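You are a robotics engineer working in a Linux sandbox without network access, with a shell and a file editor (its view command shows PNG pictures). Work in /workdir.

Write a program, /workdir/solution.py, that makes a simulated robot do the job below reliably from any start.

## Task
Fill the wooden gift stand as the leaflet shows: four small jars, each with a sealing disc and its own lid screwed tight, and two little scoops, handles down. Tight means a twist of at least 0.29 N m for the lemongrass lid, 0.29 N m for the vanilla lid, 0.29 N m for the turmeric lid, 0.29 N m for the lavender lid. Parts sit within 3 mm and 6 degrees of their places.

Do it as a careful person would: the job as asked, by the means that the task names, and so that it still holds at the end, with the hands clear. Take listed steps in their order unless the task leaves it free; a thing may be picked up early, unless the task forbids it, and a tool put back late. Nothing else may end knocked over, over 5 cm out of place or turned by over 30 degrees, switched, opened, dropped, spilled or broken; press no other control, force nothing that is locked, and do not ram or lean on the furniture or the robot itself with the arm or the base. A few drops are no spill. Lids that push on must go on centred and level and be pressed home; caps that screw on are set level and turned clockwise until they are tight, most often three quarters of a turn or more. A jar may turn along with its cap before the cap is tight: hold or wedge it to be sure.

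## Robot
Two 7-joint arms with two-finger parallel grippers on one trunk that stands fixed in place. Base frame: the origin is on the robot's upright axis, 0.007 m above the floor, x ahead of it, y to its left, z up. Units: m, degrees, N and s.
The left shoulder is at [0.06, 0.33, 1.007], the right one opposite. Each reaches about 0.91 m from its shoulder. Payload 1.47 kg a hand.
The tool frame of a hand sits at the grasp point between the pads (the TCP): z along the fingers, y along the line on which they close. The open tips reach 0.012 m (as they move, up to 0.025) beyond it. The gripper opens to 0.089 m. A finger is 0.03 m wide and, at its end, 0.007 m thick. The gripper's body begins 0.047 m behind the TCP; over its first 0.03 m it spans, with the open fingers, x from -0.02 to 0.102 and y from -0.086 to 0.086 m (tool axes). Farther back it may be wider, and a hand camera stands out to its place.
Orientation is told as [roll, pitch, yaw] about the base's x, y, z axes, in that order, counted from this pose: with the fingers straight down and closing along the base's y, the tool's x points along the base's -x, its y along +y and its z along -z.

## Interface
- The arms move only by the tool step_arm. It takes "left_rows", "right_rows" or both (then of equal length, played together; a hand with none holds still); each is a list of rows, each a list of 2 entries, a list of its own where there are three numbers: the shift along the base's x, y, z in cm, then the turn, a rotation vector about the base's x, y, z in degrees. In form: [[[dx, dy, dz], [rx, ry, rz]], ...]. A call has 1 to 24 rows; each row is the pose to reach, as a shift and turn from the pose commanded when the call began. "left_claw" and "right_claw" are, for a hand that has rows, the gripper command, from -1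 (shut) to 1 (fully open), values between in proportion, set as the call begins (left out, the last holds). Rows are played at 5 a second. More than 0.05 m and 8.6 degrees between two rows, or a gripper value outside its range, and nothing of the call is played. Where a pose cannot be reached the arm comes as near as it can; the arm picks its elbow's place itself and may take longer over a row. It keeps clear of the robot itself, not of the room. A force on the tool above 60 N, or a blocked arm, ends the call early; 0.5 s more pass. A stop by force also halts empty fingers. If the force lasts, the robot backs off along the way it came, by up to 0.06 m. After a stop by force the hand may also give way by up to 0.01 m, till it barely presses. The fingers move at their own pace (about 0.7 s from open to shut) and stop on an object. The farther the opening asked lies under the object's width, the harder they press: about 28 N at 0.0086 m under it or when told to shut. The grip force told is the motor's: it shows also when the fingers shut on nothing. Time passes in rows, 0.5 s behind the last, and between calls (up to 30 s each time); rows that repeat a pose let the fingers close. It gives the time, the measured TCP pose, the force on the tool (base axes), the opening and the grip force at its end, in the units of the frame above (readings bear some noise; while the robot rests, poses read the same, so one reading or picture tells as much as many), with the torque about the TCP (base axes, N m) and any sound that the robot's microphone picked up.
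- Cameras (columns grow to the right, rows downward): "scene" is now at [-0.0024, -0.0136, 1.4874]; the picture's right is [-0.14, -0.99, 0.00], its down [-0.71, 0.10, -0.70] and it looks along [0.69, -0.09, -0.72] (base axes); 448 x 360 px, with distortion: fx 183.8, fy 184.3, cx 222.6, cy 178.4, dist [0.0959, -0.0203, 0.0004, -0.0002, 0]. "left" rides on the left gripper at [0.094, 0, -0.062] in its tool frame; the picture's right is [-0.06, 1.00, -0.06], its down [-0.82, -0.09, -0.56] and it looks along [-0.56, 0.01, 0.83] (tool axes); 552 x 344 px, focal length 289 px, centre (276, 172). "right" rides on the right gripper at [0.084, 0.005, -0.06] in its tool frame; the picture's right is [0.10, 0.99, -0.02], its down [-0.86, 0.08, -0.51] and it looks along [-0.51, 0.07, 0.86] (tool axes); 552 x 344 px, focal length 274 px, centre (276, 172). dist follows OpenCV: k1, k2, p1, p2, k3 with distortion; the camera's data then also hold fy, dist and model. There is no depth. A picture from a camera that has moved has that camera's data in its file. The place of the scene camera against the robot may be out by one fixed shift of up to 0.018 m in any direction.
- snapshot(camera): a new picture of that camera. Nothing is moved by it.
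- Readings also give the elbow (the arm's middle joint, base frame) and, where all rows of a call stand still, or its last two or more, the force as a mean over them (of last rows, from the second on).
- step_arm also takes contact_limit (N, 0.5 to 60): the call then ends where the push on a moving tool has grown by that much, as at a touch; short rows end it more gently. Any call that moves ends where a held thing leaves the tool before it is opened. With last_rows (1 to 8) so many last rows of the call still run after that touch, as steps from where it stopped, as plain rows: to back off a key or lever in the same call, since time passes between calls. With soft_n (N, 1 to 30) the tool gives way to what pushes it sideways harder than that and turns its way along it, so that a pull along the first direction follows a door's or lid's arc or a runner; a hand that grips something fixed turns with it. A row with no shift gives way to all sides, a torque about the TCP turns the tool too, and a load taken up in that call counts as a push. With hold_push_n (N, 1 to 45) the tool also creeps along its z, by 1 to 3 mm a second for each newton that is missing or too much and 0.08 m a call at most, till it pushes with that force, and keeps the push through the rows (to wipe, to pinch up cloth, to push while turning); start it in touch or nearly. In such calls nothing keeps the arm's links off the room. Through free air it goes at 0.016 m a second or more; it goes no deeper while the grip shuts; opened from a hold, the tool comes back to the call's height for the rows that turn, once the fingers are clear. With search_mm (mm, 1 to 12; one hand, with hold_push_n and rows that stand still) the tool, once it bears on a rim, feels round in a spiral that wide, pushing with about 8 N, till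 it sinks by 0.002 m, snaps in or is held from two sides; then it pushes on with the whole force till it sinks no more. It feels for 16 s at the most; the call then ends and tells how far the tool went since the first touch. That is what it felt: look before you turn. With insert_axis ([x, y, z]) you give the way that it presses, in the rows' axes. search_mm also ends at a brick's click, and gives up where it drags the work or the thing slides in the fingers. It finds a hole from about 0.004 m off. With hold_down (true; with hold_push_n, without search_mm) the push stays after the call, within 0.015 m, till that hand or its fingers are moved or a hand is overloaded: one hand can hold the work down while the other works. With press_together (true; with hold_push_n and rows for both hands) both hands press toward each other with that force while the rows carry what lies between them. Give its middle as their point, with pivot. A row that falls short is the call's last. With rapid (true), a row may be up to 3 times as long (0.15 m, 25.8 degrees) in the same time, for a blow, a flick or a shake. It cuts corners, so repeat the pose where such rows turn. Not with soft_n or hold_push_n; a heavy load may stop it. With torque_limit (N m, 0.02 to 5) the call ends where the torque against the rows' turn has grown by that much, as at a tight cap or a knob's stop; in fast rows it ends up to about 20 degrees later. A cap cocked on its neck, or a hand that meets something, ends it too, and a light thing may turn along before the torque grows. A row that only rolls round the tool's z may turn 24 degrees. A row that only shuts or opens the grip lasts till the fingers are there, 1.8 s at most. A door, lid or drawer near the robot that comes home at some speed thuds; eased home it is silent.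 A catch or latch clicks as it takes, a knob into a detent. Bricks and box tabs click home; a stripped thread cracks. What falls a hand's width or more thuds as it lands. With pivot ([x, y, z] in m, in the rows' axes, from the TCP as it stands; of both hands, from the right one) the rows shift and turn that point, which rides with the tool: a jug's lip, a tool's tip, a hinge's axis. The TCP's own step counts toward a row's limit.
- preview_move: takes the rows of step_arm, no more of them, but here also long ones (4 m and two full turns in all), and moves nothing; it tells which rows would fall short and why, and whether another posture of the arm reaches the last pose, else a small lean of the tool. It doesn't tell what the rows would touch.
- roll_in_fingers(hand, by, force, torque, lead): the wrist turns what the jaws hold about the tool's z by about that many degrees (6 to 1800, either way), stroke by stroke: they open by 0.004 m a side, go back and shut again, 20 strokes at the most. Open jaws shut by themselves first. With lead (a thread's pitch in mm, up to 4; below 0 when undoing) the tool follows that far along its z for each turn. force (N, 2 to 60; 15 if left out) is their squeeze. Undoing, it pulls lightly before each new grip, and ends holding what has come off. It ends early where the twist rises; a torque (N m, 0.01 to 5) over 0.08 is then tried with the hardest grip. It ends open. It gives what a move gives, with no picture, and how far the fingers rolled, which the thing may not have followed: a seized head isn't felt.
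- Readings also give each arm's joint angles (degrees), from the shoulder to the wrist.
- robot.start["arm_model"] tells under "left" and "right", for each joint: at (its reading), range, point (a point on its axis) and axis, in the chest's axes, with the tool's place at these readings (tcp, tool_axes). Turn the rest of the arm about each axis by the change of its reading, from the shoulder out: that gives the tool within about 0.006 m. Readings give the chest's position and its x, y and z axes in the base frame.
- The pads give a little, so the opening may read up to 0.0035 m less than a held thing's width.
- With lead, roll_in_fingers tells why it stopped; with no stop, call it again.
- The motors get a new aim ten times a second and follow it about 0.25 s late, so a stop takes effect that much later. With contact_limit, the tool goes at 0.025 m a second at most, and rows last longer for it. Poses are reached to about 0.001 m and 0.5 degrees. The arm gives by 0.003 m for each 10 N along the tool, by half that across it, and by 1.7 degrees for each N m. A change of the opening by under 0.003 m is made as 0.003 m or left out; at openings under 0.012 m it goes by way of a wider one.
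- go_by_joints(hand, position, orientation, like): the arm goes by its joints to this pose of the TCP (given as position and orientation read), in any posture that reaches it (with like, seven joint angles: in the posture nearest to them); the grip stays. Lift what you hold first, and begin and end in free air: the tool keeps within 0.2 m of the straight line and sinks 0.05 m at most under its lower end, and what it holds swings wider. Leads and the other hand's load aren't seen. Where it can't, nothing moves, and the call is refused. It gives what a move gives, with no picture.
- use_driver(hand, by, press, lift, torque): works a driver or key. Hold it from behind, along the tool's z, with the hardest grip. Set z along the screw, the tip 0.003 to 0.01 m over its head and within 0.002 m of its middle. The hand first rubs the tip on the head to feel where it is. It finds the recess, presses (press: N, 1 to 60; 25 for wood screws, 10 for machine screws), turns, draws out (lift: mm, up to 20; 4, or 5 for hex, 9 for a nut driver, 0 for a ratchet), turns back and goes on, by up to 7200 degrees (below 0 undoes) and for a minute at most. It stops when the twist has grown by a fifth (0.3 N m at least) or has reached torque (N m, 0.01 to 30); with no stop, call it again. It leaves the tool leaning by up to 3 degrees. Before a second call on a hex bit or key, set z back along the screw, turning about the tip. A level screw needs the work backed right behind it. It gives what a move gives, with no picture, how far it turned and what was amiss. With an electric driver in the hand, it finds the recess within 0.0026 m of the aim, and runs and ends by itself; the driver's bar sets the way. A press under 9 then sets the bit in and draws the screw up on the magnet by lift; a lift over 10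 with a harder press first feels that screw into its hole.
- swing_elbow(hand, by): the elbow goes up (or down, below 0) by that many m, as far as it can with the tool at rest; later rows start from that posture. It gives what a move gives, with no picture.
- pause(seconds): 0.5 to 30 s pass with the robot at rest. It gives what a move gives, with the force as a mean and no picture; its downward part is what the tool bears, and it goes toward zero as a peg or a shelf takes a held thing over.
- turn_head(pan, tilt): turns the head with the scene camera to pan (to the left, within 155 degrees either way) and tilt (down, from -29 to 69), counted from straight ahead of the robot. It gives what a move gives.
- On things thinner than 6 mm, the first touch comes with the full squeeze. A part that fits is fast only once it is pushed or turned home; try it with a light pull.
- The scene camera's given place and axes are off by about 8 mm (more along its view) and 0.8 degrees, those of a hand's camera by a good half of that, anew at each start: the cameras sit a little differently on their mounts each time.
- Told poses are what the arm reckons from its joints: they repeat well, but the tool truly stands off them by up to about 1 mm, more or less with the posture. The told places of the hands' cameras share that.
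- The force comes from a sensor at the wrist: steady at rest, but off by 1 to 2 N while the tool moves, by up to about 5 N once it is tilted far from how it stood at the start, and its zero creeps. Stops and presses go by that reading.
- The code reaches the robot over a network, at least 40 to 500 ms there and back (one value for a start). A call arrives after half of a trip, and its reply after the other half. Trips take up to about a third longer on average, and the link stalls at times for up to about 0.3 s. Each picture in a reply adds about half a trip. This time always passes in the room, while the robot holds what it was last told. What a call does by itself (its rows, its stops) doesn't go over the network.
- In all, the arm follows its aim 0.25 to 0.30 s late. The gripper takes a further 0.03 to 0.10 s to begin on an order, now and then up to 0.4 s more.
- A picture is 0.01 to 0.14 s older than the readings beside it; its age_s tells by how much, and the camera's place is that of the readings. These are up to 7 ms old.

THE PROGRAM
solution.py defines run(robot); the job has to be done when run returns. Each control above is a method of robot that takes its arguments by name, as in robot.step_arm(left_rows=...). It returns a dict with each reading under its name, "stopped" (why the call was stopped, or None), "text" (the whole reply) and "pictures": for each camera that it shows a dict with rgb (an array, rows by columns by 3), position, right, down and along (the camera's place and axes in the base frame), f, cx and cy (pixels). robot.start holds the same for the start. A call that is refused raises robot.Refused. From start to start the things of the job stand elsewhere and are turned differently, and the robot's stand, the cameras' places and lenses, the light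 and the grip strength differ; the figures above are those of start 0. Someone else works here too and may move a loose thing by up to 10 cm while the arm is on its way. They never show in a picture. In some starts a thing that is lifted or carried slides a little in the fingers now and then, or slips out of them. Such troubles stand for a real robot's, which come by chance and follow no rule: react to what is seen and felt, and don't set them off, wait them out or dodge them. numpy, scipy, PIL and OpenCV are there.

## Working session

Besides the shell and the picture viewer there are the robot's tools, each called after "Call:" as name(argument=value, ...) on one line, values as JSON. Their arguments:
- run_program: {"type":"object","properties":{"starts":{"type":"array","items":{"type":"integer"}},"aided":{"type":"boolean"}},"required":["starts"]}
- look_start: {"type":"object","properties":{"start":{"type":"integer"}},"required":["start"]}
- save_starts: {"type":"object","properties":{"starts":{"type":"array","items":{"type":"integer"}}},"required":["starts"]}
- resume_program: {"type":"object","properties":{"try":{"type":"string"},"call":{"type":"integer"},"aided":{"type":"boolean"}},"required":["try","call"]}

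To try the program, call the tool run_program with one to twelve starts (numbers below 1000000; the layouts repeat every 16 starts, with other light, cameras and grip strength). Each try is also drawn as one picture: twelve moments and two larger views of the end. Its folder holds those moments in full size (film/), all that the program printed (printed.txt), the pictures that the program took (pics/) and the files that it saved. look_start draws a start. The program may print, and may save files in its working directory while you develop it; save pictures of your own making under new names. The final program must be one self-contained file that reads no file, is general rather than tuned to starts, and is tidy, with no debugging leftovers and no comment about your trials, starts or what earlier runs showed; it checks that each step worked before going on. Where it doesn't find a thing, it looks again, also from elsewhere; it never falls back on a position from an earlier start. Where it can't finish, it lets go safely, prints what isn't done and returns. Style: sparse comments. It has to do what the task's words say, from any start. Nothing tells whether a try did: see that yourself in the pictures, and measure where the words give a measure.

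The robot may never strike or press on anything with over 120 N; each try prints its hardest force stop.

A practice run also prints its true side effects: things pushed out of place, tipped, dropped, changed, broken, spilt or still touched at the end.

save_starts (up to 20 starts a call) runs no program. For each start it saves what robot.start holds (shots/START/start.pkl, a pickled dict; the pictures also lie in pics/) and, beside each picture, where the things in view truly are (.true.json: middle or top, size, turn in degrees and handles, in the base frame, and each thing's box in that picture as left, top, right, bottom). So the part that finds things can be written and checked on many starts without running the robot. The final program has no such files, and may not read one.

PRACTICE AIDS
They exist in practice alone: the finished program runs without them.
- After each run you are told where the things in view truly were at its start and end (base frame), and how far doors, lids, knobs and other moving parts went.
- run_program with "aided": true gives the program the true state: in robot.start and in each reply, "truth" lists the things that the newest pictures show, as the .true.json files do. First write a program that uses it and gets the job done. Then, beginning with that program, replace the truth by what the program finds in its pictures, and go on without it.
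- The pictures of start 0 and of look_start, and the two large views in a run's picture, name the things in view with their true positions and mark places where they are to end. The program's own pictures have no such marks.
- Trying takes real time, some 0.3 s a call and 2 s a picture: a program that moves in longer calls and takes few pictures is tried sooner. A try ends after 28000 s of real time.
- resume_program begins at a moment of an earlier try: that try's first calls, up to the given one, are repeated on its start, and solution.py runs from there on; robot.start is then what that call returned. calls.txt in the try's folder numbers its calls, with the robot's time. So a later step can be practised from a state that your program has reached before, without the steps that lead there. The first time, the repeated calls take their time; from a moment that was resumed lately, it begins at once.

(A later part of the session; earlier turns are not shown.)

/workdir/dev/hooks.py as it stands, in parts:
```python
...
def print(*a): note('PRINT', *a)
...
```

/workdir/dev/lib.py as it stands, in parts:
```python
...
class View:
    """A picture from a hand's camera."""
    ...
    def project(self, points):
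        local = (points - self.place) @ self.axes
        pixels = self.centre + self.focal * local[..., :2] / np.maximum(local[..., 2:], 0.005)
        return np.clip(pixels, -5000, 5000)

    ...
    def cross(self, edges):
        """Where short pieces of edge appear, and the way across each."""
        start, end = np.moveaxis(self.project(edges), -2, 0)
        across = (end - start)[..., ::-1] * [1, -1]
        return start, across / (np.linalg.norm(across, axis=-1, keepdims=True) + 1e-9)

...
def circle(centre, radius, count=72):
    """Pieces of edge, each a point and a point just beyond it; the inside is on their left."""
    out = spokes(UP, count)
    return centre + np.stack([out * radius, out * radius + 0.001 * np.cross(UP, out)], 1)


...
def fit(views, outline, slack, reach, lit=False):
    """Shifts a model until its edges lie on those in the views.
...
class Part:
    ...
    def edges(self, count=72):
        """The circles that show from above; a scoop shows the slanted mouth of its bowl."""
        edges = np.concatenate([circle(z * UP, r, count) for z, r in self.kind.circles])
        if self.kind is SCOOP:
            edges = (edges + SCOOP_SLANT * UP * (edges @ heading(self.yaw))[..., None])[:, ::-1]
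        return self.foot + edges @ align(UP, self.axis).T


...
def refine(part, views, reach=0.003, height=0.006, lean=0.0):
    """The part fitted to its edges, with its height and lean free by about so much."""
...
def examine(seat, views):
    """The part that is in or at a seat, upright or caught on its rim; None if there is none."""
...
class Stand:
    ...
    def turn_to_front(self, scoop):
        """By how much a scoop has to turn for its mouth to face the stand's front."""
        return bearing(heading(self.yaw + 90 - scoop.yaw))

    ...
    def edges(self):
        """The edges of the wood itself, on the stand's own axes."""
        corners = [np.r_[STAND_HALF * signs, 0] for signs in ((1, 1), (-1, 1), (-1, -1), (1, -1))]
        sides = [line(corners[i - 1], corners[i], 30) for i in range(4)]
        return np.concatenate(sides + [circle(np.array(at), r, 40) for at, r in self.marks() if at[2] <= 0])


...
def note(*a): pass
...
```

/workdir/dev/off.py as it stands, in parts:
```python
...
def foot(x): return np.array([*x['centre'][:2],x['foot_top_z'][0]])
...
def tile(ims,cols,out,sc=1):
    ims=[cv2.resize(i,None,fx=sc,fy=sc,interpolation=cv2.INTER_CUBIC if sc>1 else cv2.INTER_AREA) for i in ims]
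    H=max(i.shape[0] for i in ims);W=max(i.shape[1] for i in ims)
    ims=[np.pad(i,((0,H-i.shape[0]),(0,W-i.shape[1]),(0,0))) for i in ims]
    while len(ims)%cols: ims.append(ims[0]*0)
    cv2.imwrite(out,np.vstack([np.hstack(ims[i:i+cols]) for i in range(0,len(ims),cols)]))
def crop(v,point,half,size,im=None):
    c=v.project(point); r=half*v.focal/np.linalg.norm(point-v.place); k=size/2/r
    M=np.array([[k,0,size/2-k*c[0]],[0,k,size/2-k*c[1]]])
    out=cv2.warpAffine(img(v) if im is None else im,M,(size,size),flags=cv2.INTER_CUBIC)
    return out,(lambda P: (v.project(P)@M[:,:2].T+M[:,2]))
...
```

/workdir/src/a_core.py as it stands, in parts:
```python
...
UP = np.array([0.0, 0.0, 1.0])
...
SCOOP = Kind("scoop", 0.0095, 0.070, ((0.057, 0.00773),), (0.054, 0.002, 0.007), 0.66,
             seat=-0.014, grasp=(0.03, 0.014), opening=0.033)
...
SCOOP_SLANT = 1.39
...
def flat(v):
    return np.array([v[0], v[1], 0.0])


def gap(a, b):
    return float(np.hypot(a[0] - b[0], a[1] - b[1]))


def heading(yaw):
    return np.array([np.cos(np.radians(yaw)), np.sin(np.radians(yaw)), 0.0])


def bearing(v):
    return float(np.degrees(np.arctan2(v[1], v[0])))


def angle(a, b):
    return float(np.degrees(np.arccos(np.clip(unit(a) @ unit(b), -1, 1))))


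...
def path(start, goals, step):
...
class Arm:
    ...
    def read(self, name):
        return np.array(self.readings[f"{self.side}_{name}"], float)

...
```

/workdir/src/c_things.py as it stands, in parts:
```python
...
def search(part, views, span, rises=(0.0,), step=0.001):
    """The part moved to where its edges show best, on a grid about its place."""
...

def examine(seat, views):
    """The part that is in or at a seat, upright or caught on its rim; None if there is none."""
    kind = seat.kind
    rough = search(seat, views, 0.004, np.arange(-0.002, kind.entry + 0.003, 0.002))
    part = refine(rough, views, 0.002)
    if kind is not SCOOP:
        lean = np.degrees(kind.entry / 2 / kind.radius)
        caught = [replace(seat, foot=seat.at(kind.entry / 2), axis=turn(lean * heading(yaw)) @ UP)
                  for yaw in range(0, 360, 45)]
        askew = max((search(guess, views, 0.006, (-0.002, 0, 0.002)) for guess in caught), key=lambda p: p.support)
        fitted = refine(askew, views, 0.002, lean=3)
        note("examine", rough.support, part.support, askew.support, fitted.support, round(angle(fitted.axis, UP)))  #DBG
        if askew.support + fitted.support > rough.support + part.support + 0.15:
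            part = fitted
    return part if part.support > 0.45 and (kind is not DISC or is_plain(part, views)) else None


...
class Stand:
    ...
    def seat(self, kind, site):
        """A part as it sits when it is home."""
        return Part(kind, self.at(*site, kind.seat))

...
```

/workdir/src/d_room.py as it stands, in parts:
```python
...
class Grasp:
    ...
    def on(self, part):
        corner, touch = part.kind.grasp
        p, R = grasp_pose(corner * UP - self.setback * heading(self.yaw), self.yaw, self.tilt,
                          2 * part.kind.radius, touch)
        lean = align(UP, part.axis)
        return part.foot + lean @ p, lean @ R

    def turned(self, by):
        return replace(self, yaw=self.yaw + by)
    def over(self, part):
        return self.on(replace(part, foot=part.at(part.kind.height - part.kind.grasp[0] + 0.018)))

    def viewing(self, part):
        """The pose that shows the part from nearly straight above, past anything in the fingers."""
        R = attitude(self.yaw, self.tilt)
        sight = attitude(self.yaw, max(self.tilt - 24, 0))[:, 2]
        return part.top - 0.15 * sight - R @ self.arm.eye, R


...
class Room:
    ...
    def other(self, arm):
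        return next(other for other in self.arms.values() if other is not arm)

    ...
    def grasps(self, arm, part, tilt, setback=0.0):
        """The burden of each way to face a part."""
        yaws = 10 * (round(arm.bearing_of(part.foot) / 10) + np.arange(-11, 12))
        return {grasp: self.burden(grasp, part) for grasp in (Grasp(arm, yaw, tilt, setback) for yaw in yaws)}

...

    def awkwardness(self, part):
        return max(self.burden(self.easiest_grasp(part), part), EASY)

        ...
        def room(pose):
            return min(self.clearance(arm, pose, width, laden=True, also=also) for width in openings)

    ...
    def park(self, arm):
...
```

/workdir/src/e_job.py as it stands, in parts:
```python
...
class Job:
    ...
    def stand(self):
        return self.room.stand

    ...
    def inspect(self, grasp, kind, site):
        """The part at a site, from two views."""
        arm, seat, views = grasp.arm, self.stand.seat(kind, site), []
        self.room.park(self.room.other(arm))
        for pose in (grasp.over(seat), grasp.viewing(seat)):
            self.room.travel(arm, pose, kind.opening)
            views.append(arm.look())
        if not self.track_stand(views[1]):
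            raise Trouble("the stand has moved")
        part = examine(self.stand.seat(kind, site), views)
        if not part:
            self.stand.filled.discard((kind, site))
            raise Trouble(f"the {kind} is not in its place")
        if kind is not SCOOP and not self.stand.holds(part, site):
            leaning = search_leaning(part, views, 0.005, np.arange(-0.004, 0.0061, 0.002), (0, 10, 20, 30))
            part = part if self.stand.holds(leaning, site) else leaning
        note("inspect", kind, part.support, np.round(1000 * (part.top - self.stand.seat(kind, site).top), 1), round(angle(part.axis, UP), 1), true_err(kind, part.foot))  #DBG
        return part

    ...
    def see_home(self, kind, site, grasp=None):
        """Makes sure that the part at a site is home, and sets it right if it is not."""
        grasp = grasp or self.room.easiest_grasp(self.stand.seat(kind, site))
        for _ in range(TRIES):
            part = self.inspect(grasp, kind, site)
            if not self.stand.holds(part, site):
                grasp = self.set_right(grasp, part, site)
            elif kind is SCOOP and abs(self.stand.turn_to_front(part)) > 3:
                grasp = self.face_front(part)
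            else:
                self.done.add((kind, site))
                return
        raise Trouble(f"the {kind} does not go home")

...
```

```bash
cd /workdir && cat > tmp/y4.py <<'E'
import sys; sys.path.insert(0,'dev')
from off import *
S=pickle.load(open('tmp/scoops.pkl','rb'))
rows=[]
for s in S:
    V=s['V']; x=s['x']
    for v in V: v.rgb=v.rgb.astype(np.float32)
    if x['tilt']>1: continue
    p=examine(Part(SCOOP,foot(x)),V)
    if not p: print(s['run'],s['n'],'none'); continue
    ty=x['yaw']+90
    e=(p.yaw-ty+180)%360-180
    m=foot(x)+[0,0,.057]
    v=max(V,key=lambda v:angle(v.place-m,UP))
    rel=(bearing(v.place-m)-ty+180)%360-180
    rows.append((rel,e,angle(v.place-m,UP),p.support,s['what']=='inspect',np.linalg.norm(v.place-m),*(1000*(p.foot-foot(x)))))
    s['row']=rows[-1]; s['fit']=(p.foot,p.yaw)
    for v in V: v.rgb=v.rgb.astype(np.uint8); v.__dict__.pop('grain',None)
pickle.dump([s for s in S if 'row' in s],open('tmp/scoops2.pkl','wb'))
R=np.array(rows)
for lo in range(-180,180,20):
    k=(R[:,0]>=lo)&(R[:,0]<lo+20)
    if k.any(): print(lo,k.sum(),'mean',R[k,1].mean().round(1),'sd',R[k,1].std().round(1),' '.join(f'{e:.1f}/{a:.0f}' for e,a in R[k][:,1:3]))
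print(R[:,5].mean(),R[:,6:].mean(0),R[:,6:].std(0))
E
timeout 550 python3 tmp/y4.py
```

```text
-180 8 mean -0.6 sd 1.0 -0.1/20 -0.9/20 0.0/22 1.0/22 -1.9/20 -2.0/20 -0.9/20 0.3/26
-160 19 mean 4.2 sd 8.1 -1.7/20 -0.4/20 -0.9/20 21.6/20 -0.7/20 19.3/21 0.4/22 1.6/22 -0.3/18 0.4/18 -0.8/19 3.3/15 1.8/11 0.7/21 0.8/19 19.8/21 17.9/20 -1.7/30 -1.7/30
-140 6 mean 0.8 sd 0.3 1.0/21 0.3/28 0.5/28 1.1/28 1.2/27 0.9/27
-120 12 mean 0.5 sd 0.9 1.9/21 0.3/21 -1.4/19 -0.7/22 0.6/28 0.7/29 -0.3/16 0.5/27 1.6/27 0.8/27 0.9/27 0.6/27
-100 18 mean 0.1 sd 1.6 0.4/15 0.4/14 0.2/15 -1.5/22 -0.5/22 0.2/14 1.8/14 0.8/22 2.9/23 -0.2/14 0.3/14 -4.5/21 -1.9/19 1.5/18 0.2/15 1.1/16 1.1/29 -1.1/30
-80 2 mean 2.1 sd 0.1 2.2/21 2.0/21
-60 12 mean -1.1 sd 1.3 -0.4/23 0.6/23 -0.6/23 0.3/23 -2.6/21 -2.2/21 -1.7/20 -3.2/22 -2.8/21 -0.0/23 -0.5/23 0.1/17
-40 6 mean -1.0 sd 2.1 -2.5/23 -3.1/23 3.2/21 -1.8/29 0.1/30 -1.7/29
-20 33 mean 0.0 sd 1.2 -0.4/20 -0.3/20 -4.0/22 -0.5/22 0.8/22 0.6/21 -1.5/22 -0.2/20 -0.3/21 0.3/21 0.5/20 0.7/21 -2.5/21 -0.1/22 1.5/21 0.6/22 -0.4/21 0.3/21 0.2/20 3.7/19 1.5/19 0.3/20 0.4/18 0.3/19 -0.0/20 -0.6/20 1.0/20 0.1/20 0.2/23 -0.7/22 -0.2/29 0.6/29 -0.9/30
0 6 mean 0.7 sd 1.4 -0.3/22 0.4/21 2.7/22 2.2/22 -1.1/20 -0.0/31
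20 7 mean 2.1 sd 1.7 -0.1/19 0.6/19 5.4/20 1.5/20 2.0/20 2.0/20 3.1/20
40 27 mean 1.2 sd 2.0 0.1/19 0.5/19 1.8/22 1.3/22 3.7/20 2.6/20 -0.7/23 -1.2/23 -0.6/21 -0.1/20 5.2/21 3.4/21 -1.1/23 0.1/23 1.7/12 2.4/20 5.3/22 4.2/21 2.4/19 2.1/19 0.7/22 -0.5/22 -0.4/20 2.8/20 1.9/20 -2.3/27 -1.7/27
60 12 mean 0.3 sd 0.8 -0.3/22 -0.6/21 0.6/20 0.3/20 0.9/21 2.3/21 -0.0/22 -1.1/22 -0.4/22 0.3/21 0.3/23 0.8/24
80 5 mean -3.4 sd 7.0 0.6/21 -11.7/19 -12.0/19 1.9/19 4.3/30
100 12 mean -3.5 sd 7.0 -13.9/20 0.5/20 -13.2/21 -0.6/21 -15.7/21 -0.7/21 -8.6/23 4.6/23 3.3/30 3.6/30 -1.0/27 -0.5/28
120 24 mean -1.4 sd 4.6 0.6/21 -1.4/21 -0.2/21 -0.1/21 1.3/21 0.3/21 -1.2/21 -0.0/21 -0.7/19 -17.3/19 -14.2/22 -1.3/22 -2.2/17 -0.4/21 -0.3/20 1.9/23 4.1/23 1.2/21 -0.5/21 -0.3/20 1.5/20 -1.1/18 -4.0/17 -0.3/23
140 10 mean -4.0 sd 7.1 -21.2/20 0.4/19 0.1/18 -14.4/17 -1.4/20 -0.2/20 0.2/21 -0.4/21 -0.5/28 -2.1/24
160 7 mean 2.4 sd 6.4 -1.1/20 18.0/20 0.6/24 0.2/23 0.0/21 -0.5/19 -0.2/18
0.16011009171545335 [-0.033  -0.042   0.2845] [0.5952 0.648  1.2875]
```

```bash
cd /workdir && cat > tmp/y5.py <<'E'
import sys; sys.path.insert(0,'dev')
from off import *
S=pickle.load(open('tmp/scoops2.pkl','rb'))
ims=[]
pick=[s for s in S if abs(s['row'][0])<60 and abs(s['row'][1])>3][:10]+[s for s in S if abs(s['row'][1])>10][::3][:5]
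for s in pick:
    V=s['V']; x=s['x']; m=foot(x)+[0,0,.057]
    v=max(V,key=lambda v:angle(v.place-m,UP))
    im,pr=crop(v,m,0.022,240)
    p=Part(SCOOP,s['fit'][0],yaw=s['fit'][1])
    for q in pr(p.edges(24)[:,0]): cv2.circle(im,tuple(np.round(q).astype(int).tolist()),1,(0,255,0),-1)
    cv2.putText(im,f"rel{s['row'][0]:.0f} e{s['row'][1]:.1f} s{s['row'][3]:.2f} z{s['row'][-1]:.1f}",(2,14),0,.45,(0,255,255)); ims.append(im)
tile(ims,5,'tmp/scout.png')
E
python3 tmp/y5.py
```

```text
(no output)
```

View /workdir/tmp/scout.png

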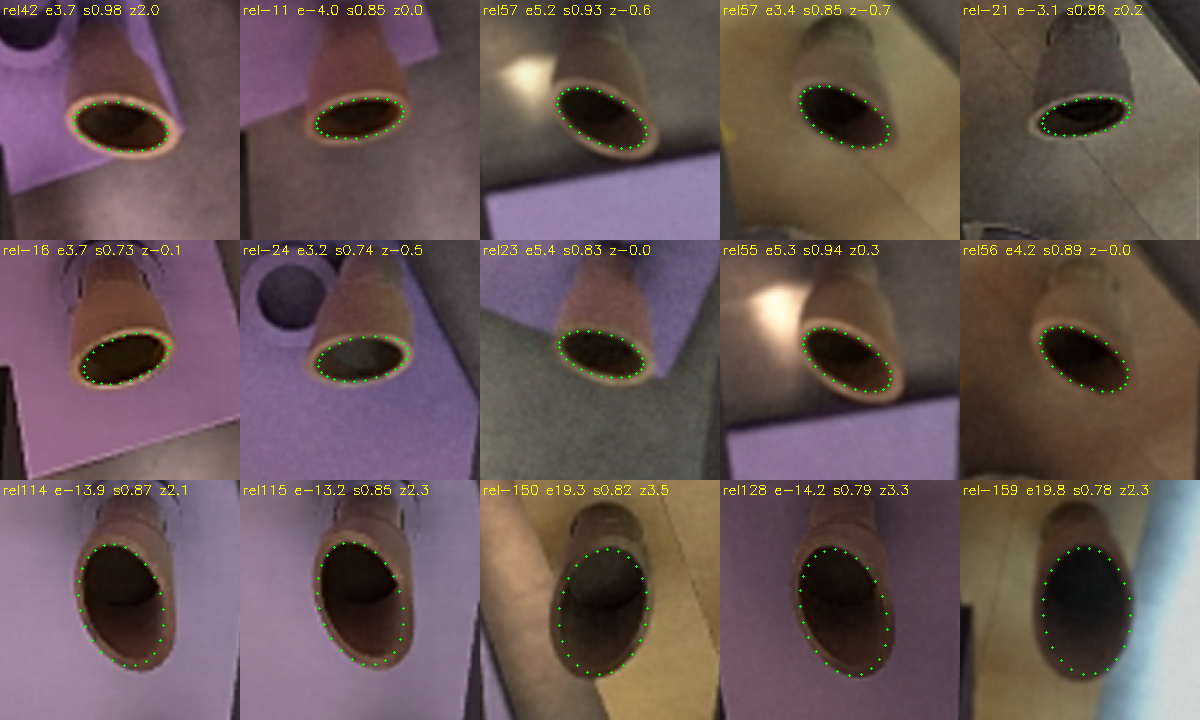

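```bash
cd /workdir && cat > tmp/y6.py <<'E'
import sys; sys.path.insert(0,'dev')
from off import *
from scipy.optimize import minimize
S=[s for s in pickle.load(open('tmp/scoops2.pkl','rb')) if abs(s['row'][0])<65]
def mouth(p,r,slant=SCOOP_SLANT,n=72):
    e=circle(.057*UP,r,n); return p.foot+(e+slant*UP*(e@heading(p.yaw))[...,None])[:,::-1]
def v0(p,V,v): return p.yaw
def v1(p,V,v): return refine(p,V,0.0012).yaw
def v2(p,V,v): return refine(refine(p,[v],0.0012,height=0),[v],0.0012,height=0).yaw
def logged(v):
    w=copy(v); w.rgb=(60*np.log(v.rgb+8)).astype(np.float32); return w
def v2l(p,V,v): return v2(p,V,logged(v))
def v3(p,V,v,sl=.1,ss=.3):
    for _ in range(2):
        d,_=fit([v],lambda d:mouth(replace(p,foot=p.foot+flat(d),yaw=p.yaw+d[2]),.00773*(1+d[3]),SCOOP_SLANT+d[4]),(.02,.02,40,sl,ss),.0012,lit=True)
        p=replace(p,foot=p.foot+flat(d),yaw=p.yaw+d[2])
    G.append(d[3:])
    return p.yaw
def v3g(p,V,v): return v3(p,V,v,.1,0)
def v4(p,V,v,ri=.0066,ro=.0088,log=True):
    g=v.rgb.sum(-1); g=np.log(g+20) if log else g/100
    from scipy.ndimage import map_coordinates,spline_filter
    c=spline_filter(cv2.GaussianBlur(g,(0,0),.6))
    def at(P): u=v.project(P[:,0]); return map_coordinates(c,u.T[::-1],prefilter=False).mean()
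    def f(d):
        q=replace(p,foot=p.foot+flat(d)/1000,yaw=p.yaw+10*d[2]); return at(mouth(q,ri))-at(mouth(q,ro))
    return p.yaw+10*minimize(f,np.zeros(3),method='BFGS').x[2]
def v4n(p,V,v): return v4(p,V,v,log=False)
def v5(p,V,v,off=1.0,log=True):
    g=v.rgb.sum(-1); g=np.log(g+20) if log else g/100
    from scipy.ndimage import map_coordinates,spline_filter
    c=spline_filter(cv2.GaussianBlur(g,(0,0),.6))
    def f(d):
        q=replace(p,foot=p.foot+flat(d)/1000,yaw=p.yaw+10*d[2]); u,a=v.cross(mouth(q,.00773,SCOOP_SLANT+.2*d[3]))
        return (map_coordinates(c,(u-off*a).T[::-1],prefilter=False)-map_coordinates(c,(u+off*a).T[::-1],prefilter=False)).mean()+.003*d[3]**2
    return p.yaw+10*minimize(f,np.zeros(4),method='BFGS').x[2]
def v5n(p,V,v): return v5(p,V,v,log=False)
for s in S:
    for v in s['V']: v.rgb=v.rgb.astype(np.float32)
rel=np.array([s['row'][0] for s in S])
for f in (v0,v1,v2,v2l,v3,v3g,v4,v4n,v5,v5n):
    E=[];G=[]
    for s in S:
        V=s['V']; x=s['x']; m=foot(x)+[0,0,.057]; v=max(V,key=lambda v:angle(v.place-m,UP))
        E.append((f(Part(SCOOP,s['fit'][0],yaw=s['fit'][1]),V,v)-x['yaw']-90+180)%360-180)
    E=np.array(E); out=f.__name__.ljust(4)
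    for k in (rel<-25,abs(rel)<=25,rel>25): out+=f' | n{k.sum()} mean {E[k].mean():5.1f} sd {E[k].std():.2f} max {abs(E[k]).max():.1f}'
    print(out, np.round(np.mean(G,0),3) if G else '')
E
timeout 550 python3 tmp/y6.py
```

```text
v0   | n12 mean  -1.1 sd 1.28 max 3.2 | n48 mean   0.1 sd 1.61 max 5.4 | n34 mean   1.3 sd 1.88 max 5.3 
v1   | n12 mean  -1.1 sd 1.27 max 3.1 | n48 mean   0.0 sd 1.57 max 5.6 | n34 mean   1.2 sd 1.86 max 5.3 
v2   | n12 mean  -1.0 sd 1.28 max 3.1 | n48 mean  -0.1 sd 1.23 max 5.8 | n34 mean   1.3 sd 1.86 max 5.1 
v2l  | n12 mean  -3.2 sd 2.14 max 6.7 | n48 mean  -0.1 sd 2.57 max 8.3 | n34 mean   4.0 sd 2.88 max 8.7 
v3   | n12 mean  -0.1 sd 0.34 max 0.8 | n48 mean  -0.3 sd 0.69 max 2.1 | n34 mean   0.1 sd 0.99 max 2.9 [-0.005  0.015]
v3g  | n12 mean  -0.1 sd 0.30 max 0.5 | n48 mean  -0.3 sd 0.70 max 1.8 | n34 mean  -0.0 sd 0.92 max 2.4 [-0.008  0.   ]
v4   | n12 mean  -2.5 sd 1.65 max 5.8 | n48 mean  -0.4 sd 1.59 max 5.0 | n34 mean   2.7 sd 2.96 max 8.1 
v4n  | n12 mean  -1.1 sd 1.12 max 2.7 | n48 mean  -0.1 sd 1.18 max 3.0 | n34 mean   0.9 sd 2.92 max 8.7 
v5   | n12 mean  -2.8 sd 1.55 max 5.5 | n48 mean  -0.8 sd 1.09 max 3.0 | n34 mean   2.5 sd 2.02 max 6.7 
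v5n  | n12 mean  -1.4 sd 0.94 max 2.8 | n48 mean  -0.6 sd 0.90 max 2.6 | n34 mean   0.9 sd 1.87 max 5.4 
```

```bash
cd /workdir && cp -r src src_v7 && python3 - <<'E'
p='src/c_things.py'; s=open(p).read()
old='''def examine(seat, views):'''
new='''def facing(scoop, view):
    """The scoop turned to suit its mouth in a slanting view, whatever size the mouth seems to have."""
    def mouth(d):
        return middle + flat(d) + (replace(scoop, yaw=scoop.yaw + d[2]).edges() - middle) * (1 + d[3])

    middle = scoop.at(SCOOP.circles[0][0])
    change, _ = fit([view], mouth, (0.02, 0.02, 40, 0.1), 0.0012, lit=True)
    return replace(scoop, yaw=scoop.yaw + change[2])


def examine(seat, views):'''
assert s.count(old)==1; s=s.replace(old,new)
old='''    part = refine(rough, views, 0.002)
    if kind is not SCOOP:
'''
new='''    part = refine(rough, views, 0.002)
    if kind is SCOOP:
        part = facing(part, max(views, key=lambda view: gap(view.place, seat.foot)))
    else:
'''
assert s.count(old)==1; s=s.replace(old,new)
open(p,'w').write(s)
E
./build.sh final && cp tmp/scoops2.pkl tmp/scoops2_old.pkl && python3 tmp/y4.py
cat > tmp/y7.py <<'E'
import sys; sys.path.insert(0,'dev')
from off import *
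import json
def view(f):
    j=json.load(open(f+'.json')); v=View.__new__(View)
    v.rgb=cv2.imread(f+'.png')[...,::-1].astype(np.float32); v.place=np.array(j['position']); v.axes=np.stack([j['right'],j['down'],j['along']],1)
    v.focal=j['f']; v.centre=np.array([j['cx'],j['cy']]); v.free=np.ones(v.rgb.shape[:2],np.uint8); return v
R='runs/030_start2019/pics/'
for a,b,P in [('675_right','677_right',(.661,-.027,.895)),('685_right','687_right',(.661,-.027,.895)),('701_right','703_right',(.661,-.027,.895)),('763_left','765_left',(.65,.183,.895))]:
    V=[view(R+a),view(R+b)]; seat=Part(SCOOP,np.array(P))
    old=refine(search(seat,V,.006,np.arange(-.012,.012,.002)),V,.002)
    new=facing(old,max(V,key=lambda v:gap(v.place,seat.foot)))
    print(a,'old',round(old.yaw-90-360*(old.yaw>180),1),'new',round(new.yaw-90-360*(new.yaw>180),1),round(old.support,2))
E
python3 tmp/y7.py
```

```text
-180 8 mean -0.6 sd 0.6 -1.2/20 -0.9/20 -1.2/22 -0.3/22 -0.9/20 -0.9/20 0.4/20 0.2/26
-160 19 mean 2.3 sd 5.3 -1.3/20 -0.7/20 -1.7/20 13.5/20 -1.6/20 14.6/21 -1.0/22 -0.4/22 1.6/18 0.1/18 0.7/19 -0.9/15 1.9/11 -0.5/21 0.3/19 11.3/21 9.5/20 -0.8/30 -0.6/30
-140 6 mean -0.6 sd 0.8 -2.2/21 -0.2/28 0.0/28 -0.4/28 0.2/27 -0.8/27
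-120 12 mean 0.2 sd 0.5 0.2/21 0.4/21 -0.8/19 0.1/22 -0.1/28 -0.7/29 1.2/16 0.4/27 0.6/27 0.2/27 0.0/27 0.3/27
-100 18 mean 1.5 sd 1.6 2.5/15 3.2/14 5.2/15 0.3/22 0.7/22 2.2/14 1.4/14 1.7/22 3.8/23 2.7/14 -1.7/14 2.1/21 0.5/19 -0.8/18 2.1/15 1.0/16 1.2/29 -0.3/30
-80 2 mean 1.6 sd 0.0 1.6/21 1.6/21
-60 12 mean -0.1 sd 0.3 -0.4/23 -0.5/23 -0.3/23 0.2/23 0.3/21 -0.6/21 -0.4/20 -0.1/22 0.0/21 0.4/23 -0.3/23 0.2/17
-40 6 mean -1.0 sd 0.7 -1.0/23 -1.2/23 -0.9/21 -1.2/29 0.3/30 -1.8/29
-20 33 mean -0.3 sd 0.7 -0.6/20 -0.6/20 -1.3/22 -0.9/22 -1.0/22 0.4/21 -0.3/22 -0.3/20 -0.4/21 0.5/21 0.5/20 -1.6/21 -1.4/21 -1.5/22 -0.7/21 0.6/22 -0.2/21 -0.0/21 -0.2/20 -0.3/19 -0.3/19 0.6/20 0.5/18 0.8/19 0.1/20 -0.6/20 1.1/20 0.2/20 0.2/23 -0.5/22 -1.1/29 0.6/29 -1.3/30
0 6 mean 0.2 sd 0.2 0.2/22 0.5/21 0.1/22 0.1/22 0.1/20 0.1/31
20 7 mean -0.2 sd 0.7 -0.8/19 -0.4/19 0.1/20 0.0/20 0.3/20 -1.3/20 0.9/20
40 27 mean -0.0 sd 1.0 0.0/19 -0.5/19 0.0/22 0.4/22 -0.2/20 -0.1/20 -0.0/23 -1.1/23 -0.1/21 -0.8/20 1.6/21 1.4/21 0.5/23 0.8/23 -2.0/12 0.0/20 2.3/22 0.4/21 0.2/19 -0.6/19 0.8/22 -0.1/22 -2.2/20 0.7/20 -0.9/20 -0.9/27 -0.7/27
60 12 mean -0.5 sd 0.8 -1.4/22 -1.5/21 0.6/20 -0.8/20 -2.0/21 -0.5/21 -0.5/22 -0.6/22 -0.3/22 0.6/21 0.1/23 -0.3/24
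80 5 mean -0.0 sd 1.0 -0.3/21 0.4/19 -0.4/19 -1.4/19 1.5/30
100 12 mean -6.8 sd 7.9 -19.1/20 -4.2/20 -19.6/21 -1.7/21 -16.6/21 -5.3/21 -14.1/23 -6.4/23 1.9/30 1.9/30 0.5/27 0.5/28
120 24 mean -0.8 sd 5.3 0.9/21 0.1/21 1.2/21 -0.3/21 2.1/21 1.7/21 -0.6/21 0.3/21 -1.1/19 -18.6/19 -10.6/22 -0.1/22 -1.6/17 -1.6/21 -1.5/20 -2.9/23 0.8/23 1.0/21 0.4/21 -1.7/20 -0.6/20 -2.3/18 13.6/17 1.2/23
140 10 mean -1.6 sd 4.8 -15.6/20 -2.0/19 0.1/18 0.3/17 -0.9/20 0.5/20 0.4/21 -0.2/21 0.7/28 1.1/24
160 7 mean 1.9 sd 5.6 -0.8/20 15.5/20 0.6/24 -0.7/23 0.2/21 -0.7/19 -0.7/18
0.16011009171545335 [-0.033  -0.042   0.2845] [0.5952 0.648  1.2875]
675_right old -100.0 new -103.6 0.99
685_right old -81.0 new -85.4 0.86
701_right old -87.5 new -91.6 0.89
763_left old -88.8 new -88.3 0.88
```

```bash
cd /workdir && python3 - <<'E'
def sub(p,old,new):
    s=open(p).read(); assert s.count(old)==1,(old,s.count(old)); open(p,'w').write(s.replace(old,new))
sub('src/d_room.py','''    def awkwardness(self, part):
''','''    def squared(self, grasp, part):
        """The grasp turned as nearly square to the stand as there is room for."""
        burdens = self.grasps(grasp.arm, part, grasp.tilt, grasp.setback)
        return min(burdens, key=lambda g: burdens[g] + ((g.yaw - self.stand.yaw - 90) / 10) ** 2)

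    def awkwardness(self, part):
''')
sub('src/e_job.py','''        self.room.park(self.room.other(arm))
        for pose in (grasp.over(seat), grasp.viewing(seat)):
''','''        self.room.park(self.room.other(arm))
        if kind is SCOOP:
            grasp = self.room.squared(grasp, seat)
        for pose in (grasp.over(seat), grasp.viewing(seat)):
''')
sub('src/e_job.py','''abs(self.stand.turn_to_front(part)) > 3:''','''abs(self.stand.turn_to_front(part)) > 2.5:''')
sub('src/e_job.py','''        return part

    def set_right(''','''        if kind is SCOOP: note("scoopyaw", round(self.stand.turn_to_front(part), 1), "true", [(round(self.stand.yaw) - x['yaw'] + 180) % 360 - 180 for x in _W.truth if gap(x['centre'], part.foot) < .01 and 'scoop' in x['name']], "grasp", grasp.arm.side, round(grasp.yaw - self.stand.yaw - 90), grasp.tilt)  #DBG
        return part

    def set_right(''')
E
./build.sh dev && echo ok
```

```text
ok
```

Call:
run_program(starts=[2019,2017,2023,2024,2025], aided=true)

```text
start 2019: the program ran to its end; ended at 1309 s after 696 calls; force stops 0; side effects: none; picture: runs/031_start2019/film.png
truly, at the start (base frame, m): gift stand middle [0.652, 0.076, 0.9], turned -87.0 degrees; small lemongrass jar middle [0.718, 0.336, 0.922], turned 19.0 degrees; sealing disc middle [0.595, -0.131, 0.903], turned -176.0 degrees; small vanilla jar middle [0.602, 0.322, 0.922], turned -45.0 degrees; sealing disc middle [0.599, -0.201, 0.903], turned -176.0 degrees; small turmeric jar middle [0.75, 0.407, 0.922], turned 142.0 degrees; sealing disc middle [0.604, -0.272, 0.903], turned -176.0 degrees; small lavender jar middle [0.637, 0.404, 0.922], turned 108.0 degrees; sealing disc middle [0.609, -0.342, 0.903], turned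 -176.0 degrees; little wooden scoop middle [0.688, 0.239, 0.934], turned -86.0 degrees; little wooden scoop middle [0.761, 0.253, 0.926], turned 82.0 degrees; lemongrass lid middle [0.673, -0.125, 0.905], turned -169.0 degrees; vanilla lid middle [0.7, -0.339, 0.905], turned -100.0 degrees; turmeric lid middle [0.69, -0.268, 0.905], turned -96.0 degrees; lavender lid middle [0.671, -0.195, 0.905], turned -79.0 degrees; jar leaflet middle [0.681, 0.677, 1.023], turned -93.0 degrees
truly, at the end (base frame, m): gift stand middle [0.655, 0.076, 0.9], turned -87.0 degrees; small lemongrass jar middle [0.696, 0.12, 0.92], turned -9.0 degrees; small vanilla jar middle [0.699, 0.036, 0.92], turned -125.0 degrees; small turmeric jar middle [0.611, 0.116, 0.92], turned -17.0 degrees; small lavender jar middle [0.615, 0.031, 0.92], turned 1.0 degrees; little wooden scoop middle [0.66, -0.029, 0.93], turned -88.0 degrees; little wooden scoop middle [0.649, 0.181, 0.93], turned -87.0 degrees; lemongrass lid middle [0.696, 0.12, 0.94], turned 134.0 degrees; vanilla lid middle [0.699, 0.036, 0.94], turned -76.0 degrees; turmeric lid middle [0.611, 0.116, 0.94], turned -161.0 degrees; lavender lid middle [0.615, 0.031, 0.94], turned -82.0 degrees; jar board middle [0.661, 0.347, 0.899], turned -97.0 degrees
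truly, parts that move: power key slides from 0 (shut) to 2 (open) mm: -0 at the start, -0 to -0 on the way, -0 at the end

start 2017: the program ran to its end; ended at 1561 s after 698 calls; force stops 0; side effects: none; picture: runs/031_start2017/film.png
truly, at the start (base frame, m): gift stand middle [0.578, -0.015, 0.904], turned -89.0 degrees; small lemongrass jar middle [0.525, 0.297, 0.926], turned 99.0 degrees; sealing disc middle [0.51, -0.236, 0.907], turned -166.0 degrees; small vanilla jar middle [0.6, 0.32, 0.926], turned -64.0 degrees; sealing disc middle [0.528, -0.309, 0.907], turned -166.0 degrees; small turmeric jar middle [0.479, 0.232, 0.926], turned -94.0 degrees; sealing disc middle [0.547, -0.383, 0.907], turned -166.0 degrees; small lavender jar middle [0.577, 0.211, 0.926], turned 103.0 degrees; sealing disc middle [0.566, -0.456, 0.907], turned -166.0 degrees; little wooden scoop middle [0.495, 0.168, 0.938], turned 117.0 degrees; little wooden scoop middle [0.599, 0.151, 0.938], turned 133.0 degrees; lemongrass lid middle [0.579, -0.207, 0.909], turned 110.0 degrees; vanilla lid middle [0.646, -0.43, 0.909], turned -60.0 degrees; turmeric lid middle [0.619, -0.364, 0.909], turned 110.0 degrees; lavender lid middle [0.609, -0.278, 0.909], turned 52.0 degrees; jar board middle [0.554, 0.232, 0.903], turned -88.0 degrees
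truly, at the end (base frame, m): gift stand middle [0.578, -0.016, 0.904], turned -88.0 degrees; small lemongrass jar middle [0.619, 0.028, 0.924], turned 8.0 degrees; small vanilla jar middle [0.622, -0.058, 0.924], turned -101.0 degrees; small turmeric jar middle [0.534, 0.025, 0.924], turned -171.0 degrees; small lavender jar middle [0.536, -0.06, 0.924], turned 44.0 degrees; little wooden scoop middle [0.575, 0.089, 0.934], turned -90.0 degrees; little wooden scoop middle [0.581, -0.12, 0.934], turned -91.0 degrees; lemongrass lid middle [0.619, 0.028, 0.944], turned 118.0 degrees; vanilla lid middle [0.622, -0.058, 0.944], turned -57.0 degrees; turmeric lid middle [0.534, 0.025, 0.944], turned 155.0 degrees; lavender lid middle [0.536, -0.06, 0.944], turned 39.0 degrees; jar leaflet middle [0.585, 0.572, 1.027], turned -88.0 degrees; lid board middle [0.574, -0.337, 0.899], turned -76.0 degrees; jar board middle [0.554, 0.232, 0.903], turned -88.0 degrees
truly, parts that move: power key slides from 0 (shut) to 2 (open) mm: -0 at the start, -0 to -0 on the way, -0 at the end

start 2023: the program ran to its end; ended at 1424 s after 684 calls; force stops 0; side effects: none; picture: runs/031_start2023/film.png
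truly, at the start (base frame, m): gift stand middle [0.601, -0.16, 0.912], turned -87.0 degrees; small lemongrass jar middle [0.694, 0.086, 0.934], turned -41.0 degrees; sealing disc middle [0.589, -0.342, 0.916], turned 171.0 degrees; small vanilla jar middle [0.595, 0.158, 0.934], turned 178.0 degrees; sealing disc middle [0.579, -0.408, 0.916], turned 171.0 degrees; small turmeric jar middle [0.689, 0.156, 0.934], turned 14.0 degrees; sealing disc middle [0.569, -0.474, 0.916], turned 171.0 degrees; small lavender jar middle [0.56, 0.096, 0.934], turned -20.0 degrees; sealing disc middle [0.559, -0.54, 0.916], turned 171.0 degrees; little wooden scoop middle [0.534, 0.0, 0.938], turned 168.0 degrees; little wooden scoop middle [0.668, -0.003, 0.946], turned 160.0 degrees; lemongrass lid middle [0.661, -0.351, 0.918], turned -50.0 degrees; vanilla lid middle [0.663, -0.568, 0.918], turned -82.0 degrees; turmeric lid middle [0.649, -0.5, 0.918], turned -161.0 degrees; lavender lid middle [0.677, -0.421, 0.918], turned 173.0 degrees; jar board middle [0.639, 0.092, 0.911], turned -86.0 degrees
truly, at the end (base frame, m): gift stand middle [0.601, -0.159, 0.912], turned -87.0 degrees; small lemongrass jar middle [0.642, -0.114, 0.932], turned -98.0 degrees; small vanilla jar middle [0.645, -0.199, 0.932], turned 82.0 degrees; small turmeric jar middle [0.556, -0.118, 0.932], turned -105.0 degrees; small lavender jar middle [0.56, -0.203, 0.932], turned -141.0 degrees; little wooden scoop middle [0.597, -0.054, 0.942], turned -87.0 degrees; little wooden scoop middle [0.606, -0.263, 0.942], turned -87.0 degrees; lemongrass lid middle [0.642, -0.114, 0.953], turned -18.0 degrees; vanilla lid middle [0.645, -0.199, 0.953], turned -72.0 degrees; turmeric lid middle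 [0.556, -0.118, 0.953], turned -126.0 degrees; lavender lid middle [0.56, -0.203, 0.953], turned 170.0 degrees; jar leaflet middle [0.661, 0.439, 1.036], turned -96.0 degrees; lid board middle [0.616, -0.448, 0.907], turned -99.0 degrees
truly, parts that move: power key slides from 0 (shut) to 2 (open) mm: -0 at the start, -0 to -0 on the way, -0 at the end

start 2024: the program ran to its end; ended at 1405 s after 687 calls; force stops 0; side effects: none; picture: runs/031_start2024/film.png
truly, at the start (base frame, m): gift stand middle [0.55, 0.069, 0.902], turned -86.0 degrees; small lemongrass jar middle [0.597, 0.394, 0.924], turned -119.0 degrees; sealing disc middle [0.494, -0.111, 0.905], turned -179.0 degrees; small vanilla jar middle [0.491, 0.306, 0.924], turned 138.0 degrees; sealing disc middle [0.495, -0.177, 0.905], turned -179.0 degrees; small turmeric jar middle [0.571, 0.311, 0.924], turned -149.0 degrees; sealing disc middle [0.496, -0.243, 0.905], turned -179.0 degrees; small lavender jar middle [0.524, 0.397, 0.924], turned -115.0 degrees; sealing disc middle [0.498, -0.309, 0.905], turned -179.0 degrees; little wooden scoop middle [0.508, 0.226, 0.936], turned -133.0 degrees; little wooden scoop middle [0.438, 0.253, 0.928], turned 125.0 degrees; lemongrass lid middle [0.575, -0.255, 0.907], turned -80.0 degrees; vanilla lid middle [0.584, -0.103, 0.907], turned -152.0 degrees; turmeric lid middle [0.563, -0.328, 0.907], turned -116.0 degrees; lavender lid middle [0.578, -0.186, 0.907], turned 139.0 degrees; jar board middle [0.558, 0.327, 0.901], turned -86.0 degrees
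truly, at the end (base frame, m): gift stand middle [0.556, 0.069, 0.902], turned -87.0 degrees; small lemongrass jar middle [0.596, 0.113, 0.922], turned 161.0 degrees; small vanilla jar middle [0.601, 0.029, 0.922], turned 57.0 degrees; small turmeric jar middle [0.511, 0.108, 0.922], turned 120.0 degrees; small lavender jar middle [0.516, 0.024, 0.922], turned 164.0 degrees; little wooden scoop middle [0.562, -0.036, 0.932], turned -87.0 degrees; little wooden scoop middle [0.551, 0.174, 0.932], turned -88.0 degrees; lemongrass lid middle [0.596, 0.113, 0.942], turned -140.0 degrees; vanilla lid middle [0.601, 0.029, 0.942], turned -168.0 degrees; turmeric lid middle [0.511, 0.108, 0.942], turned -148.0 degrees; lavender lid middle [0.516, 0.024, 0.942], turned 104.0 degrees; jar board middle [0.558, 0.327, 0.901], turned -86.0 degrees; jar leaflet middle [0.524, 0.67, 1.025], turned -88.0 degrees; lid board middle [0.535, -0.209, 0.897], turned -89.0 degrees
truly, parts that move: power key slides from 0 (shut) to 2 (open) mm: -0 at the start, -0 to -0 on the way, -0 at the end

start 2025: the program ran to its end; ended at 1487 s after 691 calls; force stops 0; side effects: none; picture: runs/031_start2025/film.png
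truly, at the start (base frame, m): gift stand middle [0.511, 0.03, 0.905], turned -87.0 degrees; small lemongrass jar middle [0.503, 0.256, 0.927], turned -101.0 degrees; sealing disc middle [0.49, -0.15, 0.909], turned -178.0 degrees; small vanilla jar middle [0.491, 0.351, 0.927], turned -106.0 degrees; sealing disc middle [0.493, -0.224, 0.909], turned -178.0 degrees; small turmeric jar middle [0.57, 0.277, 0.927], turned 18.0 degrees; sealing disc middle [0.495, -0.299, 0.909], turned -178.0 degrees; small lavender jar middle [0.583, 0.343, 0.927], turned 134.0 degrees; sealing disc middle [0.498, -0.373, 0.909], turned -178.0 degrees; little wooden scoop middle [0.459, 0.191, 0.939], turned -93.0 degrees; little wooden scoop middle [0.583, 0.185, 0.939], turned -100.0 degrees; lemongrass lid middle [0.58, -0.208, 0.911], turned 62.0 degrees; vanilla lid middle [0.582, -0.305, 0.911], turned -84.0 degrees; turmeric lid middle [0.616, -0.403, 0.907], turned -116.0 degrees; lavender lid middle [0.557, -0.142, 0.911], turned -70.0 degrees; lid board middle [0.532, -0.26, 0.9], turned -88.0 degrees
truly, at the end (base frame, m): gift stand middle [0.517, 0.034, 0.905], turned -87.0 degrees; small lemongrass jar middle [0.558, 0.079, 0.925], turned -135.0 degrees; small vanilla jar middle [0.561, -0.007, 0.925], turned 151.0 degrees; small turmeric jar middle [0.472, 0.074, 0.925], turned -100.0 degrees; small lavender jar middle [0.476, -0.01, 0.925], turned 20.0 degrees; little wooden scoop middle [0.512, 0.14, 0.935], turned -88.0 degrees; little wooden scoop middle [0.522, -0.07, 0.935], turned -88.0 degrees; lemongrass lid middle [0.558, 0.079, 0.946], turned 42.0 degrees; vanilla lid middle [0.561, -0.007, 0.945], turned -89.0 degrees; turmeric lid middle [0.472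, 0.074, 0.946], turned -69.0 degrees; lavender lid middle [0.476, -0.01, 0.945], turned -133.0 degrees; jar leaflet middle [0.522, 0.631, 1.029], turned -88.0 degrees; jar board middle [0.528, 0.284, 0.904], turned -88.0 degrees; lid board middle [0.554, -0.236, 0.9], turned -87.0 degrees
truly, parts that move: power key slides from 0 (shut) to 2 (open) mm: -0 at the start, -0 to -0 on the way, -0 at the end; tare key slides from 0 (shut) to 2 (open) mm: -0 at the start, -0 to -0 on the way, -0 at the end
```

```bash
cd /workdir && for r in runs/031_*; do echo "== $r"; grep -E 'scoopyaw|TROUBLE|PRINT|CRASH|SOUND|STOP|tight route|DETOUR|\] face ' $r/log.txt | cut -c1-140; done
```

```text
== runs/031_start2017
[627] scoopyaw 156.7000 true [159.0] grasp left -2 20
[635] face 157 160 right -10 20 0.2992 0.1610
[650] scoopyaw 2.2000 true [3.0] grasp right -2 20
[673] scoopyaw 164.3000 true [166.0] grasp left -2 20
[682] face 164 164 right 10 20 0.3099 0.2938
[697] scoopyaw 2.4000 true [2.0] grasp right -2 20
[698] PRINT The stand is filled.
== runs/031_start2019
[88] TROUBLE lemongrass jar the jar does not lie still
[88] PRINT lemongrass jar: the jar does not lie still
[179] STOP stopped in row 2 (right hand): the held thing left the tool; the commanded pose is now the measured one
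[205] STOP stopped in row 2 (right hand): the held thing left the tool; the commanded pose is now the measured one
[634] scoopyaw 17.4000 true [18.0] grasp left 7 20
[642] face 17 13 right 20 20 0.1621 0.1122
[649] scoopyaw 2.0000 true [1.0] grasp right -3 20
[672] scoopyaw -159.5000 true [-159.0] grasp left 7 20
[680] face -159 -158 left 70 20 1.5965 0.3200
[695] scoopyaw 0.1000 true [0.0] grasp left 7 20
[696] PRINT The stand is filled.
== runs/031_start2023
[157] STOP stopped in row 2 (right hand): the held thing left the tool; the commanded pose is now the measured one
[183] STOP stopped in row 2 (right hand): the held thing left the tool; the commanded pose is now the measured one
[603] scoopyaw 154.9000 true [143.0] grasp right -3 20
[611] face 155 144 right -80 20 1.6555 0.3451
[626] scoopyaw -11.4000 true [-11.0] grasp right -3 20
[634] face -11 -12 right -20 20 0.2697 0.3937
[641] scoopyaw -0.5000 true [0.0] grasp right -3 20
[664] scoopyaw 104.5000 true [105.0] grasp left -3 20
[672] face 105 106 right 0 20 0.2941 0.2664
[683] scoopyaw -0.0000 true [0.0] grasp right -3 20
[684] PRINT The stand is filled.
== runs/031_start2024
[185] STOP stopped in row 2 (right hand): the held thing left the tool; the commanded pose is now the measured one
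[604] scoopyaw 65.7000 true [65.0] grasp left 7 20
[613] face 66 66 right 10 20 0.2586 0.1384
[624] scoopyaw -0.1000 true [0.0] grasp right -3 20
[647] scoopyaw 168.2000 true [168.0] grasp left 7 20
[655] face 168 169 right 20 20 0.2250 0.2679
[670] scoopyaw 2.8000 true [2.0] grasp right -3 20
[678] face 3 3 right 40 20 0.1105 0.1119
[685] scoopyaw 1.6000 true [1.0] grasp right -3 20
[687] PRINT The stand is filled.
== runs/031_start2025
[158] STOP stopped in row 2 (right hand): the held thing left the tool; the commanded pose is now the measured one
[159] STOP stopped in row 3 (right hand): the held thing left the tool; the commanded pose is now the measured one
[186] STOP stopped in row 1 (right hand): the held thing left the tool; the commanded pose is now the measured one
[236] STOP stopped in row 2 (right hand): the held thing left the tool; the commanded pose is now the measured one
[237] STOP stopped in row 3 (right hand): the held thing left the tool; the commanded pose is now the measured one
[311] TROUBLE lemongrass lid the fingers did not get hold of the lid
[311] PRINT lemongrass lid: the fingers did not get hold of the lid
[636] scoopyaw 31.3000 true [33.0] grasp left -3 20
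[645] face 31 31 right 10 20 0.2306 0.1181
[652] scoopyaw 0.3000 true [1.0] grasp right -3 20
[675] scoopyaw 15.7000 true [16.0] grasp left -3 20
[683] face 16 15 right 30 20 0.1295 0.0812
[690] scoopyaw 0.7000 true [1.0] grasp right -3 20
[691] PRINT The stand is filled.
```

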